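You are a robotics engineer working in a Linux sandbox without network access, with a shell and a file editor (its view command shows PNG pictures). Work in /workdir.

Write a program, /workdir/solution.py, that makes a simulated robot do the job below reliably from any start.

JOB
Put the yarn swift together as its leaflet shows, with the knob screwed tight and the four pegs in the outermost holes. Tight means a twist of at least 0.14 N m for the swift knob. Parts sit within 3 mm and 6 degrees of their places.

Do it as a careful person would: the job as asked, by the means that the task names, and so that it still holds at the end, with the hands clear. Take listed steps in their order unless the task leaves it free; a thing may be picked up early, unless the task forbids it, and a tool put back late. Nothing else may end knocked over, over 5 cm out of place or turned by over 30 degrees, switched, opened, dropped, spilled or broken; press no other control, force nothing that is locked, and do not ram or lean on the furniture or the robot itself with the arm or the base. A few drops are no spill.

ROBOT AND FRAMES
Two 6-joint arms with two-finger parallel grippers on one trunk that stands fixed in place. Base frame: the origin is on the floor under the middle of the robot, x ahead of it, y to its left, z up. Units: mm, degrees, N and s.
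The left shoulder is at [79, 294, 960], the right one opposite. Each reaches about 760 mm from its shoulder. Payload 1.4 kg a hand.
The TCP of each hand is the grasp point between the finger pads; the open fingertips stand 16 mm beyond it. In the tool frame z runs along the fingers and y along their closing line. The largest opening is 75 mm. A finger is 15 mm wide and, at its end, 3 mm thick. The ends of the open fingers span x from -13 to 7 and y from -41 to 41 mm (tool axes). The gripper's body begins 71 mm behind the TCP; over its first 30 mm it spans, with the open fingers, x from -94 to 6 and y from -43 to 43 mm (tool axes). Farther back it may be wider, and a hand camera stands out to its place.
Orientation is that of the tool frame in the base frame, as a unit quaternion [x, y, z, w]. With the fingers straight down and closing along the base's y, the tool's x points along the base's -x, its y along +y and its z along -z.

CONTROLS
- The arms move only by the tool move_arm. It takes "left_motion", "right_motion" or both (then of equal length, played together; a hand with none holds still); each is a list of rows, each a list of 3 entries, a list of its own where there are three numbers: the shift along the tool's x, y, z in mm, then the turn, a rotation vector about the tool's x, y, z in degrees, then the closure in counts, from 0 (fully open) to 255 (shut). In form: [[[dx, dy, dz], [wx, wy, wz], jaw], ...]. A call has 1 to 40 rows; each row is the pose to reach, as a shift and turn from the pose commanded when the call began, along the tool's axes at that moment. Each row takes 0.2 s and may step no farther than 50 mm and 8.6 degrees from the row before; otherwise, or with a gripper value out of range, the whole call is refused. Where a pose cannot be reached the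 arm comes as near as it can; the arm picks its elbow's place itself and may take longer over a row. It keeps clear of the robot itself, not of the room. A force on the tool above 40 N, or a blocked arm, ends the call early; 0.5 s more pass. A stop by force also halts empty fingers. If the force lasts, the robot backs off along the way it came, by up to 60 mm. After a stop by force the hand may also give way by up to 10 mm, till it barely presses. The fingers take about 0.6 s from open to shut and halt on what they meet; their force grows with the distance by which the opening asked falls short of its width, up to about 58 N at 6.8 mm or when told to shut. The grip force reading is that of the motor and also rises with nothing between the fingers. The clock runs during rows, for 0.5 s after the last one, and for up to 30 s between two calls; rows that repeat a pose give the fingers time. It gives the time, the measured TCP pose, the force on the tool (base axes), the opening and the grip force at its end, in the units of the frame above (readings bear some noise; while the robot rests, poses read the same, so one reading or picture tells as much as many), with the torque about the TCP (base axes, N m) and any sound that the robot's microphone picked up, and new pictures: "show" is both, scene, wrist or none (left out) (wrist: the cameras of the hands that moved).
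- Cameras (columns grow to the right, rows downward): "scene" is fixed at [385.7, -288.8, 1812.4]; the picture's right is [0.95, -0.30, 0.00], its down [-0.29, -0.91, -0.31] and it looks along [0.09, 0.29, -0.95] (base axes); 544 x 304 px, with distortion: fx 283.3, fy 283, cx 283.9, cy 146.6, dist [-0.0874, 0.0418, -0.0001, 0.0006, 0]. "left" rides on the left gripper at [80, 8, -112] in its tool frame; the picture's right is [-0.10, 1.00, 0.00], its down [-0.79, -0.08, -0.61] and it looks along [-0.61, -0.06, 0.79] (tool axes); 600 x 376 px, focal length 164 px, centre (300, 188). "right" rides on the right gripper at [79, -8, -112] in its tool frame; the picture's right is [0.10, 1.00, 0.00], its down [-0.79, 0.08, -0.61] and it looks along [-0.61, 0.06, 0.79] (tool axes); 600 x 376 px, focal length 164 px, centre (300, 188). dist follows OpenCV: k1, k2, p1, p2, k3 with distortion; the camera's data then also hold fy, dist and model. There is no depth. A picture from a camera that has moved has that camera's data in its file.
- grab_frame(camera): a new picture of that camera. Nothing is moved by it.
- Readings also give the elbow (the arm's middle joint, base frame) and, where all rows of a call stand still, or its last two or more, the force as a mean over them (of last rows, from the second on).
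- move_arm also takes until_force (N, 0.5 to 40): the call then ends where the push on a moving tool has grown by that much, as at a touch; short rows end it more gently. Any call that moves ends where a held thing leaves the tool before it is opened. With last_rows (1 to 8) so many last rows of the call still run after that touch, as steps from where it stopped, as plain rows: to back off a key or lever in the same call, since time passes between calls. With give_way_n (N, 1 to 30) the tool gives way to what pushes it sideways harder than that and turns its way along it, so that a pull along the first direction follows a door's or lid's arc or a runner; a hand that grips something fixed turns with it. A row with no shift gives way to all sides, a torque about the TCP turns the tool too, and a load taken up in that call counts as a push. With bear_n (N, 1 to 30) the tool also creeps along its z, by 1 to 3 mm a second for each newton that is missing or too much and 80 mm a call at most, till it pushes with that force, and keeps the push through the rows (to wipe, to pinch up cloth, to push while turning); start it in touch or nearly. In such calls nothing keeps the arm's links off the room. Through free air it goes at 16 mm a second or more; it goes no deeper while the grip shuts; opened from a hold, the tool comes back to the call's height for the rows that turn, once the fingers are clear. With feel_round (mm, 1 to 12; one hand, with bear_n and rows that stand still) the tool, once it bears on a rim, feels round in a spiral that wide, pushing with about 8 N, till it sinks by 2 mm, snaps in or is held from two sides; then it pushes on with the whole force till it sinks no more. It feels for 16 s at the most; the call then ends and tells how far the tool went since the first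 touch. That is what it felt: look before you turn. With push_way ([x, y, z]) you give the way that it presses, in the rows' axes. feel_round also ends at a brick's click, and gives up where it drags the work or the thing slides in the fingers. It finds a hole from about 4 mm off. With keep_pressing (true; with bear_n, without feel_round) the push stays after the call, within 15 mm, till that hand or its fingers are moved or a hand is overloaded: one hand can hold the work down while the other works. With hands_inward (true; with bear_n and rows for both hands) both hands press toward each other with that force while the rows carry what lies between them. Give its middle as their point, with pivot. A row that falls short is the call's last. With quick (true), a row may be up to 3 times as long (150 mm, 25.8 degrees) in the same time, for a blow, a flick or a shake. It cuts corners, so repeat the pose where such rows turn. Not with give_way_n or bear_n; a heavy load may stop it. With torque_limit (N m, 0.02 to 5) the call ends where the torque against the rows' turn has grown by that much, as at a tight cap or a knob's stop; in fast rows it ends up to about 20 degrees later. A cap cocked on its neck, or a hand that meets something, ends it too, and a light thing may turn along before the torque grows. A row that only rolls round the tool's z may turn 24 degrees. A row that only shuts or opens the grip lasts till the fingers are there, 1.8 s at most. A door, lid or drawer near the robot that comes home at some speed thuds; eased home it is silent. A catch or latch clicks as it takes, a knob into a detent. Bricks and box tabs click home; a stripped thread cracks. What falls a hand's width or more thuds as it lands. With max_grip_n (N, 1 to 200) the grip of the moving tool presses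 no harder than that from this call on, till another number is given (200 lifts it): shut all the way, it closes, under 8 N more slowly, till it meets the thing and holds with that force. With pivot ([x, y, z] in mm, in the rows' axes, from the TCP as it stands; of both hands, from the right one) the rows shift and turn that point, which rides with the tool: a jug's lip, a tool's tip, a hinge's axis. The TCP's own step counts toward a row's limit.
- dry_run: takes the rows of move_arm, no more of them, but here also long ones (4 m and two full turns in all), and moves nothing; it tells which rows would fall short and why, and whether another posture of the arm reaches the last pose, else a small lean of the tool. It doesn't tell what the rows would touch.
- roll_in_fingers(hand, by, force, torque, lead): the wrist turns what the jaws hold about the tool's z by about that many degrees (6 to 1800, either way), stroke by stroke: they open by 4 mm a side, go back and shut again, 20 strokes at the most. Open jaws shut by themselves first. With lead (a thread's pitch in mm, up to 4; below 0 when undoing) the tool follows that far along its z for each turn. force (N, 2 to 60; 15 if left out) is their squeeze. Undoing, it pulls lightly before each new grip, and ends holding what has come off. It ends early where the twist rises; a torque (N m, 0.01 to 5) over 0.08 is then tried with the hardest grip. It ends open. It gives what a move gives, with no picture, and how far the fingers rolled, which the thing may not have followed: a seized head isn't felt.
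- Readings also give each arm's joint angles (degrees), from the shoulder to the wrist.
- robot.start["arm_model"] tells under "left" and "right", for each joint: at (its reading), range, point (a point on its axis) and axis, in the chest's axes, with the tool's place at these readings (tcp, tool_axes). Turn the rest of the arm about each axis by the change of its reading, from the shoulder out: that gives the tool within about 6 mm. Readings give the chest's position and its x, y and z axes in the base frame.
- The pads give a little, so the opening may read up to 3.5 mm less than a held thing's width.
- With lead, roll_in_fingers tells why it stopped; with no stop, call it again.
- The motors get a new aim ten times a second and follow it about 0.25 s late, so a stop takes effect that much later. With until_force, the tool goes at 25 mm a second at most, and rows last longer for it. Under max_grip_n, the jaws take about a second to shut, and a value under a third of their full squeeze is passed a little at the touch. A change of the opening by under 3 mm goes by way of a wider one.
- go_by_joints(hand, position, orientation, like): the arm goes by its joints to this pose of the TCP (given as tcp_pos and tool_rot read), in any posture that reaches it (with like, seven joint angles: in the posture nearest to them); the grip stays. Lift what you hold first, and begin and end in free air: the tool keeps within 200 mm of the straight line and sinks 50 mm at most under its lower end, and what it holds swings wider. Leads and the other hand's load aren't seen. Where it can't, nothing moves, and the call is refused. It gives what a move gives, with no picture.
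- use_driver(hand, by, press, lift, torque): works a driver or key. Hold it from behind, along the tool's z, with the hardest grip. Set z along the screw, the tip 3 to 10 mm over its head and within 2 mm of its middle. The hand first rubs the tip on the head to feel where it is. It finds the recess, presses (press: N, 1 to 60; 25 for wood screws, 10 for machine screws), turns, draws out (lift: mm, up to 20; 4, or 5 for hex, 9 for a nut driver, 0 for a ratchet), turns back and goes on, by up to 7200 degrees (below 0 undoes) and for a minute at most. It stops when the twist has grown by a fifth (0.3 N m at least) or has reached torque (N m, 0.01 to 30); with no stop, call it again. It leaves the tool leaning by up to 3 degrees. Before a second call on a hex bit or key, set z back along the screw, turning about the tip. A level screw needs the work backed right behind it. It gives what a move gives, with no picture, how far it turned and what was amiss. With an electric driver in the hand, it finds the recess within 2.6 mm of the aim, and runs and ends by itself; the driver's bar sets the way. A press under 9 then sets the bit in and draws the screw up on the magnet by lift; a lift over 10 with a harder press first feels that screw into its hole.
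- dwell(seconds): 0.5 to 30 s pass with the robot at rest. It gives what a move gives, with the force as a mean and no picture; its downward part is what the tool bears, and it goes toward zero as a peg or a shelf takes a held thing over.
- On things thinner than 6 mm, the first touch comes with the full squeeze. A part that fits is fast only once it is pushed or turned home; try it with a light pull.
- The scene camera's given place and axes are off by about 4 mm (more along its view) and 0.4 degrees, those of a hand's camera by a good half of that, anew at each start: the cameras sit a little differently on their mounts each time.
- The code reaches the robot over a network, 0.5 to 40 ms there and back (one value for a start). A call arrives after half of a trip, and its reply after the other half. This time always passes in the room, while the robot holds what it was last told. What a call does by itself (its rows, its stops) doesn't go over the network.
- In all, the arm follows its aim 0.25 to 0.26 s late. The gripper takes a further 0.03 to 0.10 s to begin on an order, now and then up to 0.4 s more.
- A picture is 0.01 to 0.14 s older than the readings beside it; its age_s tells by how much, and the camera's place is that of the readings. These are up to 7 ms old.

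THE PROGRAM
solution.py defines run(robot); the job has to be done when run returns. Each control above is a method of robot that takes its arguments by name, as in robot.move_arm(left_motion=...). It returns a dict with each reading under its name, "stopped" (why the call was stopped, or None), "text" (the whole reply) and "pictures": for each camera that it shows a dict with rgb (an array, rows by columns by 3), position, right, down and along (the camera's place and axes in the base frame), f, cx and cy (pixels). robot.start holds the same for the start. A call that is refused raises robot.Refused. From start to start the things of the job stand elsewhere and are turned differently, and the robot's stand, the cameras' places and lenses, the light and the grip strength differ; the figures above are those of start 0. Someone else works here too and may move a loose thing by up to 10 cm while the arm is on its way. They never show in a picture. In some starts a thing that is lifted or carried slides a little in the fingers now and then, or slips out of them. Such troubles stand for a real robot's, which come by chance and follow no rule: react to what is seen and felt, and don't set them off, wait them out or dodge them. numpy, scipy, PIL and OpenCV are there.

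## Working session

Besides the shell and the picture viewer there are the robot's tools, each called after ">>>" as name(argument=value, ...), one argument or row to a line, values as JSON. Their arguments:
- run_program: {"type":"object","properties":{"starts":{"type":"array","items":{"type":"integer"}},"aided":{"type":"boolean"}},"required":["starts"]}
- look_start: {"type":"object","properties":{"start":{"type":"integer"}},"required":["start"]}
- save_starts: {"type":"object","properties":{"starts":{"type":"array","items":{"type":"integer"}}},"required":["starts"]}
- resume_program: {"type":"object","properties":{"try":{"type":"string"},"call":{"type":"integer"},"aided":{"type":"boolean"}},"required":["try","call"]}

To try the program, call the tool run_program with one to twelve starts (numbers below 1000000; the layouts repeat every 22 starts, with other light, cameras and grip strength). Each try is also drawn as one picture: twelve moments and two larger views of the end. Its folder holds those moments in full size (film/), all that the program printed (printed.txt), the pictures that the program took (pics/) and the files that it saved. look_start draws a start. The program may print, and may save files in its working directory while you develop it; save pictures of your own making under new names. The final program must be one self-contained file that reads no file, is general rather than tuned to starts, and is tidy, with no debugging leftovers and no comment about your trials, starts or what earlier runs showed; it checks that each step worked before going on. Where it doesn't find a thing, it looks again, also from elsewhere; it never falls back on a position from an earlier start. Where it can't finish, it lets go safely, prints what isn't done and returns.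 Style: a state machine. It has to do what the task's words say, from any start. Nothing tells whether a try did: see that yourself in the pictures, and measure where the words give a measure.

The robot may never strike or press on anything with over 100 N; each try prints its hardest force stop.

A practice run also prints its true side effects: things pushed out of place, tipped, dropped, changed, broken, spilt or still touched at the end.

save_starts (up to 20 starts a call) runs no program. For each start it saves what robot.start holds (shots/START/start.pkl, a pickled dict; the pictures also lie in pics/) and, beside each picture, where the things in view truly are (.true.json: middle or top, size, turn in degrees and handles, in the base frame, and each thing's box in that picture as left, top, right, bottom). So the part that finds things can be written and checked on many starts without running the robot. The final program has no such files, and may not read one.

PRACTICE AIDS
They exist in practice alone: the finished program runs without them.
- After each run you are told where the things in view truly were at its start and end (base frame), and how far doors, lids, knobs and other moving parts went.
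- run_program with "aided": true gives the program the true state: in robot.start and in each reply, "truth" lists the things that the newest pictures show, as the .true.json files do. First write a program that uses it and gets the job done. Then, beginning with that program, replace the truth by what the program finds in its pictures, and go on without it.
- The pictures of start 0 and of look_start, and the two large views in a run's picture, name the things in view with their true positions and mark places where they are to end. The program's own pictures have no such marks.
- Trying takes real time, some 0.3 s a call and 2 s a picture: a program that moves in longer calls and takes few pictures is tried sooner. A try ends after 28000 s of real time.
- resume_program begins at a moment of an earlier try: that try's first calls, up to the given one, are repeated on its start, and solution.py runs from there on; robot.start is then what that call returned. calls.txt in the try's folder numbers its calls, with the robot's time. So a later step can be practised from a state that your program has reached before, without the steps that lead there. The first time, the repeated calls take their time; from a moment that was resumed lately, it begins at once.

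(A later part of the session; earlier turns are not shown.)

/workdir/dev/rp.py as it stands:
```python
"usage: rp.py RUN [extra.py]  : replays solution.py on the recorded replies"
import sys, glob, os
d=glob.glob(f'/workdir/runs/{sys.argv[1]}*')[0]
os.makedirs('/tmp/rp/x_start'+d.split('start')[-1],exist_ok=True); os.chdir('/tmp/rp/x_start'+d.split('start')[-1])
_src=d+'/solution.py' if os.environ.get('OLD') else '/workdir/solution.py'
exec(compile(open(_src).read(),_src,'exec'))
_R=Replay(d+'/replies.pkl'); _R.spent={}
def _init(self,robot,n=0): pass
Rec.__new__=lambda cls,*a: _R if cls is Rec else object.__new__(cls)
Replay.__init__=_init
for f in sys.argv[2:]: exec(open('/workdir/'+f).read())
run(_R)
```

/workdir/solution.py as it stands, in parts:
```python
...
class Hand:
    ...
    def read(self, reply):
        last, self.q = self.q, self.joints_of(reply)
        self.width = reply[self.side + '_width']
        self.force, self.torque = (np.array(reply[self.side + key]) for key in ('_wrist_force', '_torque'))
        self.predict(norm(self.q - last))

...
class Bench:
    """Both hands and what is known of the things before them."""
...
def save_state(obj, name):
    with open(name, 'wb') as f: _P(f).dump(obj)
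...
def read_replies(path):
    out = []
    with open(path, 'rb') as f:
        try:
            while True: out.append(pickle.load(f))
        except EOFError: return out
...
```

View /workdir/runs/025_start0/film.png

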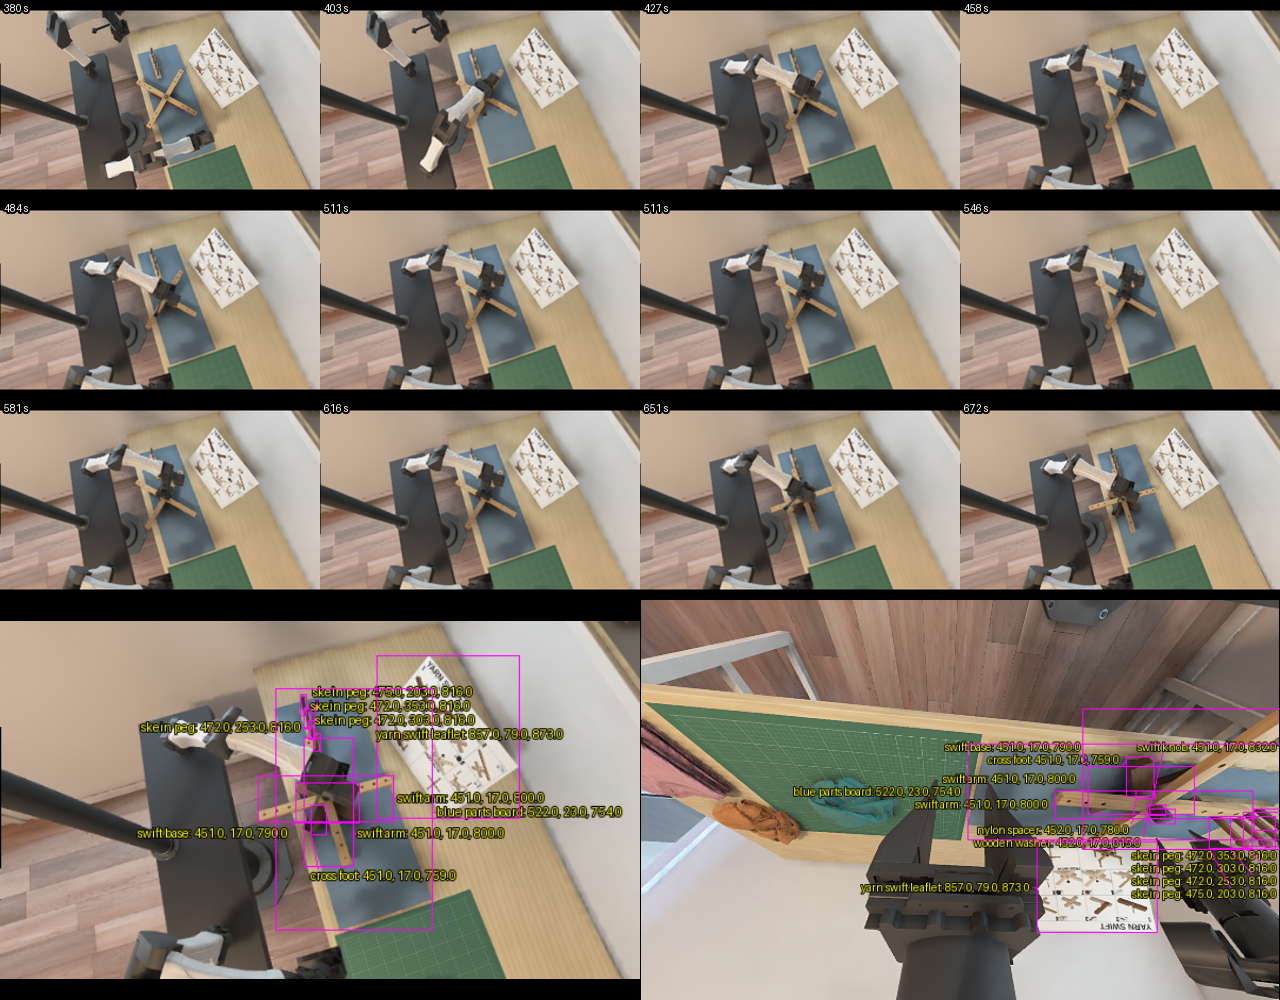

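```bash
cd /workdir; cat dev/p_save.py; python - <<'E'
exec(open('solution.py').read())
log={x[0]:x for x in read_replies('runs/025_start0/replies.pkl')}
print([t for t in log[353][3]['truth'] if 'knob' in t['name'] or 'peg' in t['name']][:2]); print(log[353][3]['text'][-400:])
E
cat > dev/p_s340.py <<'E'
_l = Bench.look
def look(self, *a, **k):
    f = _l(self, *a, **k)
    if self.robot.n == 340: save_state(self, '/workdir/runs/025_start0/state_340.pkl'); raise SystemExit
    return f
Bench.look = look
E
OLD=1 python dev/rp.py 025 dev/p_s340.py | tail -2 | cut -c1-200; ls runs/025_start0
```

```text
_run = run
def run(robot):
    try: _run(robot)
    except (Trouble, SystemExit) as e:
        tb = e.__traceback__
        while tb.tb_next and 'b' not in tb.tb_frame.f_locals: tb = tb.tb_next
        b = tb.tb_frame.f_locals['b']; print('stopped', e, robot.n)
        save_state(b, f'{d}/state_{robot.n}.pkl')
[{'name': 'skein peg', 'centre': [472.0, 353.0, 816.0], 'size': [18.0, 18.0, 126.0], 'yaw': -90.0, 'tilt': 0, 'foot_top_z': [753.0, 879.0]}, {'name': 'skein peg', 'centre': [472.0, 303.0, 816.0], 'size': [18.0, 18.0, 126.0], 'yaw': -90.0, 'tilt': 0, 'foot_top_z': [753.0, 879.0]}]
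.998, 0.023, 0.065]
right_wrist_force: [1.0, 0.8, -0.8]
right_torque: [-0.04, -0.01, -0.02]
right_width: 42.2
right_grip_force: 0.0
right_joint angles: [-26.6, 0.4, 0.0, 107.8, 66.4, 84.2, -28.2]
right_elbow: [79.1, -310.0, 1224.0]
left joints allow a turn about the tool's z of: [180.0, -50.0]
chest position: [0.1, -0.0, 960.1]
chest axes: [[1.0, 0.0, 0.0001], [0.0, 1.0, 0.0], [-0.0001, 0.0, 1.0]]
      back [-0.01  0.01 -0.03]
 340 l look       0.80 tcp[469.   18.4 846.1] F[-3.5  4.6 -0.2] w45.6 knob 0.88/28 [468.5  20.9 833.8] y-43.4 t1.8 TRUE d[ 3.5 -0.1  1.8] y129 t0
calls.txt
film
film.png
ov
pics
printed.txt
replies.pkl
solution.py
state_340.pkl
state_344.pkl
```

```bash
cd /workdir; ls; ls src dev runs | head -120; wc -l src/*.py; cat dev/mk
```

```text
dev
pics
runs
shots
solution.py
src
start0
v
dev:
cams.pkl
e1.py
e2.py
e3.py
e4.py
fake.py
geo.pkl
head.py
leaf.py
lib0.py
log.py
mask_left.npy
mask_right.npy
mk
ov.py
p0.py
p_follow.py
p_frames.py
p_s340.py
p_save.py
p_wide.py
rp.py
show.py
t1.py
t10.py
t11.py
t12.py
t13.py
t14.py
t15.py
t16.py
t17.py
t18.py
t19.py
t2.py
t20.py
t21.py
t22.py
t23.py
t3.py
t4.py
t5.py
t6.py
t7.py
t8.py
t9.py
vis0.py
x1.py
x10.py
x11.py
x12.py
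x2.py
x3.py
x4.py
x5.py
x6.py
x7.py
x8.py
x9.py

runs:
002_start1
004_start0
005_start0
005_start1
006_start0
006_start1
007_start0
008_start0
009_start0
010_start0
011_start0
012_start0
013_start0
014_start0
015_start0
016_start0
017_start0
018_start0
019_start0
020_start0
021_start0
021_start1
022_start0
023_start0
023_start1
024_start0
025_start0

src:
10_math.py
20_shapes.py
30_vision.py
40_hand.py
50_bench.py
70_skills.py
  117 src/10_math.py
  176 src/20_shapes.py
  207 src/30_vision.py
  324 src/40_hand.py
  162 src/50_bench.py
  204 src/70_skills.py
 1190 total
#!/bin/bash
cd /workdir; cat src/*.py "$@" > solution.py
```

```bash
cd /workdir; cat src/10_math.py src/20_shapes.py
```

```text
"""Puts a yarn swift together as its leaflet shows.

The joints are soft and their readings lie, so all places are measured with the hand cameras:
each picture is matched against the edges of the known parts, which corrects both the places of
the parts and an error model of the arm. Units are mm and degrees; poses are 4 x 4 matrices in a
world frame that is tied to the parts board.
"""
import itertools

import cv2
import numpy as np
from scipy.spatial.transform import Rotation

X, Y, Z = np.eye(3)
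inv, norm = np.linalg.inv, np.linalg.norm


class Trouble(Exception):
    """A step did not work out."""


# ---------------------------------------------------------------------------------------- poses

def unit(v):
    return v / (norm(v, axis=-1, keepdims=True) + 1e-12)


def rot(v):
    """Rotation matrices of rotation vectors."""
    v = np.asarray(v, float)
    return Rotation.from_rotvec(v.reshape(-1, 3), degrees=True).as_matrix().reshape(v.shape + (3,))


def spin(axis, angle):
    return rot(np.multiply.outer(angle, axis))


def pose(R=np.eye(3), p=(0, 0, 0)):
    T = np.zeros(np.broadcast_shapes(np.shape(R)[:-2], np.shape(p)[:-1]) + (4, 4))
    T[..., :3, :3], T[..., :3, 3], T[..., 3, 3] = R, p, 1
    return T


def shift(p):
    return pose(p=p)


def twist(x):
    """The pose of a shift and a rotation vector."""
    x = np.asarray(x, float)
    return pose(rot(x[..., 3:]), x[..., :3])


def untwist(T):
    return np.concatenate([T[..., :3, 3], Rotation.from_matrix(T[..., :3, :3]).as_rotvec(degrees=True)], -1)


def about(point, R):
    """The motion that turns by R round a point."""
    return shift(point) @ pose(R) @ shift(-np.asarray(point))


def apply(T, points):
    moved = np.atleast_2d(points) @ T[..., :3, :3].swapaxes(-1, -2) + T[..., None, :3, 3]
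    return moved[..., 0, :] if np.ndim(points) == 1 else moved


def frame(axes, origin):
    return pose(Rotation.from_matrix(np.transpose(axes)).as_matrix(), origin)


def between(A, B, shares):
    """Poses on the straight way from A to B."""
    return A @ twist(np.multiply.outer(shares, untwist(inv(A) @ B)))


def above(T, height):
    return shift(np.multiply.outer(height, Z)) @ T


def eased(length, speed):
    """Shares of a way, one a row, that begin and end slowly."""
    n = int(length / speed * 1.5) + 2
    return .5 - .5 * np.cos(np.pi * np.arange(1, n + 1) / n)


def bearing(v):
    return np.degrees(np.arctan2(v[..., 1], v[..., 0]))


def wrap(angle, period=360):
    return (angle + period / 2) % period - period / 2


def lean(T):
    return np.degrees(np.arccos(np.clip(T[2, 2], -1, 1)))


def upright(T):
    """The pose T without its lean."""
    return pose(spin(Z, bearing(T[:3, 0])), T[:3, 3])


def aim(heading, pitch, roll=0.):
    """Tool axes with the fingers down, then leant toward the heading by pitch, and sideways by roll."""
    return spin(Z, heading) @ spin(-Y, pitch) @ np.diag([-1., 1., -1.]) @ spin(X, roll)


def grid(*axes):
    return np.array(list(itertools.product(*axes)), float)


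def root(cov):
    values, vectors = np.linalg.eigh(cov)
    return vectors * np.sqrt(np.maximum(values, 0))


# ---------------------------------------------------------------------------------------- parts

TABLE_TOP, BOARD_TOP = 740., 749.
BOARD_HALF = np.array([400.1, 149.8])
BOLT_TIP = 82.
PIN = 16.
OUTER_HOLE = 200.
WEIGHTS = dict(foot=.9, spacer=.25, lower=1.4, upper=1.4)

UNKNOWN, BLUE, BIRCH, BEECH, WALNUT, NYLON, BLACK, STEEL, HOLE = range(9)
COLOURS = np.array([[128, 128, 128], [105, 128, 142], [190, 168, 122], [180, 142, 90], [125, 85, 62],
                    [215, 212, 200], [50, 50, 52], [128, 128, 128], [60, 40, 22]], float)


class Shape:
    """Boxes and upright cylinders, with the edges that a camera sees of them."""

    def __init__(self, length, width, height):
        self.length, self.width, self.height = length, width, height
        self.boxes, self.rounds, self.holes, self.edges = [], [], [], []

    @staticmethod
    def segment(a, b, step=4.):
        a, b = np.array(a, float), np.array(b, float)
        n = max(3, round(norm(b - a) / step))
        return a + np.outer(np.arange(n) + .5, b - a) / n, np.tile((b - a) / n, (n, 1))

    def ring(self, x, z, radius, n):
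        out = spin(Z, np.arange(n) * 360 / n)
        self.edges.append((out[:, :, 0] * radius + (x, 0, z), out[:, :, 1] * 2 * np.pi * radius / n))

    def prism(self, outline, half):
        for (x0, z0), (x1, z1) in zip(outline, outline[1:] + outline[:1]):
            self.edges += [self.segment((x0, y, z0), (x1, y, z1)) for y in (-half, half)]
            self.edges.append(self.segment((x0, -half, z0), (x0, half, z0)))

    def hole(self, x, z, radius):
        self.holes.append((x, z, radius))
        self.ring(x, z, radius, 14)

    def round(self, radius, low, high, material, rims=()):
        self.rounds.append((radius, low, high, material))
        for z in rims:
            self.ring(0, z, radius, 28)

    def outline(self, eye):
        """Points and tangents of all edges, with the flanks of the cylinders as seen from the eye."""
        edges = list(self.edges)
        for radius, low, high, _ in self.rounds:
            half = np.degrees(np.arccos(radius / max(norm(eye[:2]), radius)))
            for foot in spin(Z, bearing(eye) + np.array([-half, half]))[:, :, 0] * radius:
                edges.append(self.segment(foot + Z * low, foot + Z * high, 3.))
        return np.vstack([p for p, _ in edges]), np.vstack([t for _, t in edges])

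    def cast(self, eye, rays):
        """For each ray: how far it goes, the material that it meets and whether that faces up."""
        depth, material, top = np.full(len(rays), np.inf), np.zeros(len(rays), int), np.zeros(len(rays), bool)
        with np.errstate(all='ignore'):
            spans = []
            for low, high, stuff in self.boxes:
                a, b = (low - eye) / rays, (high - eye) / rays
                near = np.minimum(a, b)
                spans.append((near.max(1), np.maximum(a, b).min(1), near[:, 2], stuff))
            square, middle = (rays[:, :2] ** 2).sum(1), -rays[:, :2] @ eye[:2]
            for radius, low, high, stuff in self.rounds:
                half = np.sqrt(middle ** 2 - square * (eye[:2] @ eye[:2] - radius ** 2))
                a, b = (low - eye[2]) / rays[:, 2], (high - eye[2]) / rays[:, 2]
                cap = np.minimum(a, b)
                spans.append((np.maximum((middle - half) / square, cap),
                              np.minimum((middle + half) / square, np.maximum(a, b)), cap, stuff))
            for enter, leave, cap, stuff in spans:
                hit = (enter < leave) & (enter > 0) & (enter < depth)
                depth[hit], material[hit], top[hit] = enter[hit], stuff, (enter == cap)[hit]
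            met = eye + rays * depth[:, None]
            for x, z, radius in self.holes:
                through = eye + rays * ((z - eye[2]) / rays[:, 2:])
                material[top & (abs(met[:, 2] - z) < 1.5) & (np.hypot(through[:, 0] - x, through[:, 1]) < radius)] = HOLE
        return depth, material, top

    def distance(self, points):
        gaps = [abs(points - np.add(low, high) / 2) - np.subtract(high, low) / 2 for low, high, _ in self.boxes]
        gaps += [np.stack([norm(points[..., :2], axis=-1) - radius,
                           abs(points[..., 2] - (low + high) / 2) - (high - low) / 2], -1)
                 for radius, low, high, _ in self.rounds]
        return np.min([norm(np.maximum(g, 0), axis=-1) + np.minimum(g.max(-1), 0) for g in gaps], 0)

    def hull(self):
        """Points that stand for the shape when it is carried past other things."""
        half = self.width / 2
        if self.boxes:
            return grid(np.linspace(-.5, .5, self.length // 14) * self.length, (-half, half), (0, self.height))
        around = spin(Z, np.arange(0, 360, 60))[:, :, 0] * half
        return np.vstack([around + Z * z for z in np.linspace(0, self.height, 2 + self.height // 25)])


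def notched_bar(length, width, height, notch, notch_up, material, holes):
    shape = Shape(length, width, height)
    end, side, gap, low, high, middle = length / 2 - .1, width / 2 - .1, notch / 2 + .1, .85, height - .3, height / 2
    whole, cut = (low, high) if notch_up else (high, low)
    shape.prism([(-end, whole), (end, whole), (end, cut), (gap, cut), (gap, middle), (-gap, middle), (-gap, cut),
                 (-end, cut)], side)
    shape.boxes += [((-end, -side, low), (-gap, side, high), material), ((gap, -side, low), (end, side, high), material),
                    ((-gap - 1, -side, min(whole, middle)), (gap + 1, side, max(whole, middle)), material)]
    for x, radius in holes:
        shape.hole(x, middle if notch_up and x == 0 else high, radius)
    return shape


def disc(radius, height, below, above, bore, material):
    """A short cylinder whose rounded rims show `below` and `above` mm inside its faces."""
    shape = Shape(2 * radius, 2 * radius, height)
    shape.round(radius, below, height - above, material, (below, height - above))
    if bore:
        shape.hole(0, height, bore)
    return shape


def make_shapes():
    holes = [(0, 4.1)] + [(x * side, 3.85) for x in (120, 160, OUTER_HOLE) for side in (-1, 1)]
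    base = notched_bar(220, 36, 20, 36.7, True, WALNUT, [])
    base.round(3.3, 10, BOLT_TIP, STEEL)
    peg = Shape(13.7, 13.7, 126)
    peg.round(3.8, 0, PIN, WALNUT)
    peg.round(6.85, PIN, 110, WALNUT, (PIN,))
    peg.round(8.5, 115, 121, WALNUT)
    rack = Shape(200, 32, 20)
    rack.prism([(-100.2, 0), (100.2, 0), (100.2, 20.1), (-100.2, 20.1)], 16.1)
    rack.boxes.append(((-100.2, -16.1, 0), (100.2, 16.1, 20.1), BIRCH))
    board = Shape(800, 300, 0)
    corners = np.c_[BOARD_HALF * [(-1, -1), (1, -1), (1, 1), (-1, 1)], np.zeros(4)]
    board.edges += [Shape.segment(a, b, 6.) for a, b in zip(corners, np.roll(corners, 1, 0))]
    board.boxes += [(corners[0] - Z * .2, corners[2], BLUE), (corners[0] - Z * 9, corners[2] - Z * .2, BIRCH)]
    return dict(board=board, rack=rack, base=base, peg=peg,
                foot=notched_bar(220, 36, 20, 36.7, False, WALNUT, [(0, 4.4)]),
                lower=notched_bar(440, 30, 18, 30.6, True, BEECH, holes),
                upper=notched_bar(440, 30, 18, 30.6, False, BEECH, holes),
                spacer=disc(18., 22, 1.46, .35, 4.1, NYLON),
                washer=disc(13.85, 12, 1., .3, 4.25, WALNUT),
                knob=disc(15.2, 20, 1., 2.2, 0, BLACK))


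SHAPES = make_shapes()


class Node:
    """A pose relative to a parent, with its uncertainty and the correction of a fit under way."""

    def __init__(self, T, parent=None, sigma=0., kind=None):
        self.T, self.parent, self.kind = T, parent, kind
        self.cov = np.diag(np.square(sigma) * np.ones(6))
        self.fix = np.zeros(6)

    @property
    def shape(self):
        return SHAPES[self.kind]

    def world(self):
        local = self.T @ twist(self.fix) if self.fix.any() else self.T
        return local if self.parent is None else self.parent.world() @ local

    def lineage(self):
        return [self] + (self.parent.lineage() if self.parent else [])

    def doubt(self, sigma, axes=None):
        """Add uncertainty, given in the node's own axes or in those of a world pose."""
        T = np.eye(4) if axes is None else inv(self.world()) @ axes
        R = T[:3, :3]
        spread = np.block([[R, np.radians(np.cross(T[:3, 3], R.T).T)], [np.zeros((3, 3)), R]]) * sigma
        self.cov = self.cov + spread @ spread.T

    def put(self, T, parent, sigma):
        """Place the node at the world pose T, to ride on the parent from now on."""
        self.T, self.parent = T if parent is None else inv(parent.world()) @ T, parent
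        self.cov = np.diag(np.square(sigma) * np.ones(6))
```

```bash
cd /workdir; cat src/30_vision.py
```

```text
# --------------------------------------------------------------------------------------- vision

TINTS = np.array([[1 / 3, 1 / 3, 1 / 3], [1, 0, -1], [-.5, 1, -.5]], np.float32).T
SCATTER = np.vstack([np.zeros(6), np.random.default_rng(0).normal(size=(1500, 6))])


def tints(rgb):
    """Log brightness and two log colour ratios; their differences don't depend on the light."""
    return np.log(np.maximum(rgb, 0) + 6) @ TINTS


def sample(image, uv):
    return cv2.remap(image, uv.astype(np.float32), None, cv2.INTER_CUBIC, borderMode=cv2.BORDER_REPLICATE)


def select(edges, which):
    return {key: value[which] for key, value in edges.items()}


class View:
    """One picture, taken from the pose of a node."""

    def __init__(self, picture, node):
        self.node, self.f, self.centre = node, picture['f'], np.array([picture['cx'] - .5, picture['cy'] - .5])
        rgb = picture['rgb']
        if picture.get('dist') is not None:
            lens, plain = (np.array([[self.f, 0, self.centre[0]], [0, f, self.centre[1]], [0, 0, 1]])
                           for f in (picture.get('fy', self.f), self.f))
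            rgb = cv2.undistort(rgb, lens, np.array(picture['dist'], float), None, plain)
        self.rgb = rgb.astype(np.float32)
        self.soft = cv2.GaussianBlur(self.rgb, (0, 0), .7)
        self.hidden = np.ones(rgb.shape[:2], np.uint8)
        self.hidden[3:-3, 3:-3] = 0

    def project(self, points):
        seen = apply(inv(self.node.world()), points)
        return seen[..., :2] / np.maximum(seen[..., 2:], 1.) * self.f + self.centre, seen

    def pixels(self, uv):
        rows, columns = self.hidden.shape
        return (uv[..., 1] + .5).clip(0, rows - 1).astype(int), (uv[..., 0] + .5).clip(0, columns - 1).astype(int)

    def shows(self, uv):
        return self.hidden[self.pixels(uv)] == 0

    def hide(self, points):
        """Leave out what lies behind the convex hull of these points."""
        hull = cv2.convexHull(np.round(self.project(points)[0]).astype(np.int32))
        cv2.fillConvexPoly(self.hidden, hull, 1)
        cv2.polylines(self.hidden, [hull], True, 1, 3)

    def cast(self, things, uv):
        camera = self.node.world()
        rays = unit(np.c_[(uv - self.centre) / self.f, np.ones(len(uv))] @ camera[:3, :3].T)
        depth, material, top = np.full(len(uv), np.inf), np.zeros(len(uv), int), np.ones(len(uv), bool)
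        for thing in things:
            into = inv(thing.world())
            d, m, t = thing.shape.cast(apply(into, camera[:3, 3]), rays @ into[:3, :3].T)
            hit = d < depth
            depth[hit], material[hit], top[hit] = d[hit], m[hit], t[hit]
        return depth, material, top

    def facing(self, points, tangents):
        """Pixels of edge points, the normals there and the length that each stands for."""
        uv, seen = self.project(points)
        along = (self.project(points + tangents * .01)[0] - uv) * 100
        return uv, unit(along[:, ::-1] * (-1, 1)), norm(along, axis=1) * (seen[:, 2] > 25)

    def edges(self, things, of=None):
        """The edges that the picture should show, with the change of tint expected across each."""
        eye, parts = self.node.world()[:3, 3], []
        for index, thing in enumerate(things):
            if of is None or thing in of:
                T = thing.world()
                points, tangents = thing.shape.outline(apply(inv(T), eye))
                parts.append((apply(T, points), tangents @ T[:3, :3].T, np.full(len(points), index)))
        points, tangents, owner = (np.concatenate(column) for column in zip(*parts))
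        uv, normal, span = self.facing(points, tangents)
        e = dict(point=points, uv=uv, normal=normal, owner=owner, weight=np.minimum(span / 4, 1))
        e = select(e, (span > 0) & self.shows(uv))
        e = select(e, self.cast(things, e['uv'])[0] > norm(e['point'] - eye, axis=1) - 1.)
        beside = e['uv'] + np.multiply.outer([-.8, .8, -2.2, 2.2], e['normal'])
        material, top = (a.reshape(4, -1) for a in self.cast(things, beside.reshape(-1, 2))[1:])
        tint = np.log(COLOURS[material] * np.where(top | (material == HOLE), 1, .75)[..., None]) @ TINTS
        e['expect'] = (tint[1] - tint[0]) * ~np.isin(material[:2], (UNKNOWN, STEEL)).any(0)[:, None]
        alone = ((material[:2] == material[2:]) & (top[:2] == top[2:])).all(0)
        e['weight'] *= np.where(alone, 1, .25) * np.where(material[0] != material[1], 1, .25 * (top[0] != top[1]))
        return select(e, e['weight'] > 0)

    def measure(self, e, reach):
        """Offsets and scores of the three likeliest edges within reach of each expected one."""
        steps = np.arange(-reach - 2, reach + 2.01, .5)
        uv = e['uv'][:, None] + steps[:, None] * e['normal'][:, None]
        along = e['normal'][:, None, ::-1] * (-1, 1)
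        profile = sum(sample(self.soft, uv + k * along) for k in (-1, 0, 1)) / 3
        slope = norm(profile[:, 2:] - profile[:, :-2], axis=2)
        before, here, after = slope[:, 2:-4], slope[:, 3:-3], slope[:, 4:-2]
        tint = tints(profile)
        change = tint[:, 8:] - tint[:, :-8]
        size, wanted = norm(change, axis=2), norm(e['expect'], axis=1)[:, None]
        alike = np.einsum('nsk,nk->ns', unit(change), unit(e['expect']))
        score = np.where(wanted > 0, np.clip(2 * alike - .6, 0, 1) * np.minimum(size / np.maximum(.6 * wanted, .15), 1),
                         np.minimum(2 * size, .6))
        score *= (here >= before) * (here > after) * np.clip((here - 2) / 6, 0, 1)
        score *= self.shows(uv[:, 2:-6]) * self.shows(uv[:, 6:-2])
        score *= np.sqrt(here / (cv2.dilate(here, np.ones((1, 11))) + 1e-6))
        offset = steps[4:-4] + np.clip(.25 * (before - after) / np.minimum(before - 2 * here + after, -1e-6), -.5, .5)
        best = np.argsort(-score, axis=1)[:, :3]
        return np.take_along_axis(offset, best, 1), np.take_along_axis(score, best, 1)

    def agreement(self, e, points, blur):
        """How well the picture bears out the edges e at each of several sets of points."""
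        tint = cv2.GaussianBlur(tints(self.rgb), (0, 0), blur)
        slope = np.dstack([cv2.Sobel(tint, -1, 1, 0), cv2.Sobel(tint, -1, 0, 1)]) * blur * .47
        slope[self.hidden > 0] = 0
        probe = unit(e['expect']) / np.maximum(norm(e['expect'], axis=1), .3)[:, None]
        probe = np.hstack([probe * e['normal'][:, :1], probe * e['normal'][:, 1:]])
        found = np.einsum('knc,nc->kn', slope[self.pixels(self.project(points)[0])], probe)
        return np.tanh(found) @ e['weight'] / (e['weight'].sum() + 1e-6)


def align(view, things, node):
    """Search the node's uncertainty coarsely for the pose that suits the picture best."""
    carries_camera = node in view.node.lineage()
    moved = [thing for thing in things if (node in thing.lineage()) != carries_camera]
    spread, unspread = root(node.cov), np.linalg.pinv(node.cov, 1e-9)
    for scale, blur in ((1.3, 3.), (.5, 2.), (.2, 1.3)):
        e = view.edges(things, moved)
        telling = np.flatnonzero(e['weight'] * norm(e['expect'], axis=1) > .05)
        if len(telling) < 6:
            return
        e = select(e, telling[::1 + len(telling) // 250])
        fixes = node.fix + scale * SCATTER @ spread.T
        now = node.world()
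        motions = now @ inv(twist(node.fix)) @ twist(fixes) @ inv(now)
        score = view.agreement(e, apply(inv(motions) if carries_camera else motions, e['point']), blur)
        node.fix = fixes[np.argmax(score - .003 * ((fixes @ unspread) * fixes).sum(1))]


class Fit:
    """The corrections of all uncertain nodes that lay the things' edges on those in the pictures."""

    def __init__(self, views, things, reaches=(5, 3, 2)):
        self.views, self.things = views, things
        lineages = (item.lineage() for item in things + [view.node for view in views])
        self.nodes = [node for node in dict.fromkeys(itertools.chain(*lineages)) if node.cov.any()]
        self.roots = [root(node.cov) for node in self.nodes]
        self.x = np.concatenate([np.linalg.pinv(r, 1e-5) @ node.fix for r, node in zip(self.roots, self.nodes)])
        self.information = np.eye(len(self.x))
        self.seen, self.matched = np.zeros((2, len(things)))
        for reach in reaches:
            self.improve(reach)
        for node in self.nodes:
            node.fix = np.zeros(6)

    def rates(self, view, e):
        """How far each edge moves across itself in the picture, for each unknown."""
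        seen = view.project(e['point'])[1]
        pull = np.c_[e['normal'], -(e['normal'] * seen[:, :2]).sum(1) / seen[:, 2]] * view.f / seen[:, 2:]
        pull = pull @ view.node.world()[:3, :3].T
        columns = []
        for node, spread in zip(self.nodes, self.roots):
            T = node.world()
            sign = np.array([node in t.lineage() for t in self.things], float)[e['owner']] - (node in view.node.lineage())
            moment = np.radians(np.cross(e['point'] - T[:3, 3], pull))
            columns.append(np.c_[pull @ T[:3, :3], moment @ T[:3, :3]] @ spread * sign[:, None])
        return np.hstack(columns)

    def improve(self, reach):
        found = [(view, view.edges(self.things)) for view in self.views]
        found = [(self.rates(view, e), *view.measure(e, reach), e['weight'], e['owner'])
                 for view, e in found if len(e['uv'])]
        if not found:
            return
        rates, offsets, scores, weight, owner = (np.concatenate(column) for column in zip(*found))
        step, rows = np.zeros(len(self.x)), np.arange(len(rates))
        for width in np.geomspace(reach * .8, max(.5, reach * .2), 7):
            trust = scores / (1 + ((offsets - (rates @ step)[:, None]) / width) ** 2) ** 2
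            chosen = rows, trust.argmax(1)
            gain = trust[chosen] * weight / max(width, .7) ** 2
            self.information = rates.T @ (rates * gain[:, None]) + np.eye(len(step))
            step = np.linalg.solve(self.information, rates.T @ (gain * offsets[chosen]) - self.x)
        self.x += step
        for node, spread, x in zip(self.nodes, self.roots, self.x.reshape(-1, 6)):
            node.fix = spread @ x
        good = (abs(offsets[chosen] - rates @ step) < 1) & (scores[chosen] > .25)
        self.seen, self.matched = (np.bincount(owner, w, len(self.things)) for w in (weight, weight * good))

    def shown(self, *things):
        """How much edge of these things the pictures should show, in pieces of four pixels."""
        return sum(self.seen[self.things.index(thing)] for thing in things)

    def match(self, *things):
        """The share of that edge which was found."""
        return sum(self.matched[self.things.index(thing)] for thing in things) / (self.shown(*things) + 1e-6)

    def corrected(self, node):
        i = self.nodes.index(node)
        return node.T @ twist(self.roots[i] @ self.x[6 * i:6 * i + 6])

    def keep(self):
        cov = inv(self.information)
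        for i, (node, spread) in enumerate(zip(self.nodes, self.roots)):
            node.T = self.corrected(node)
            node.cov = spread @ cov[6 * i:6 * i + 6, 6 * i:6 * i + 6] @ spread.T
```

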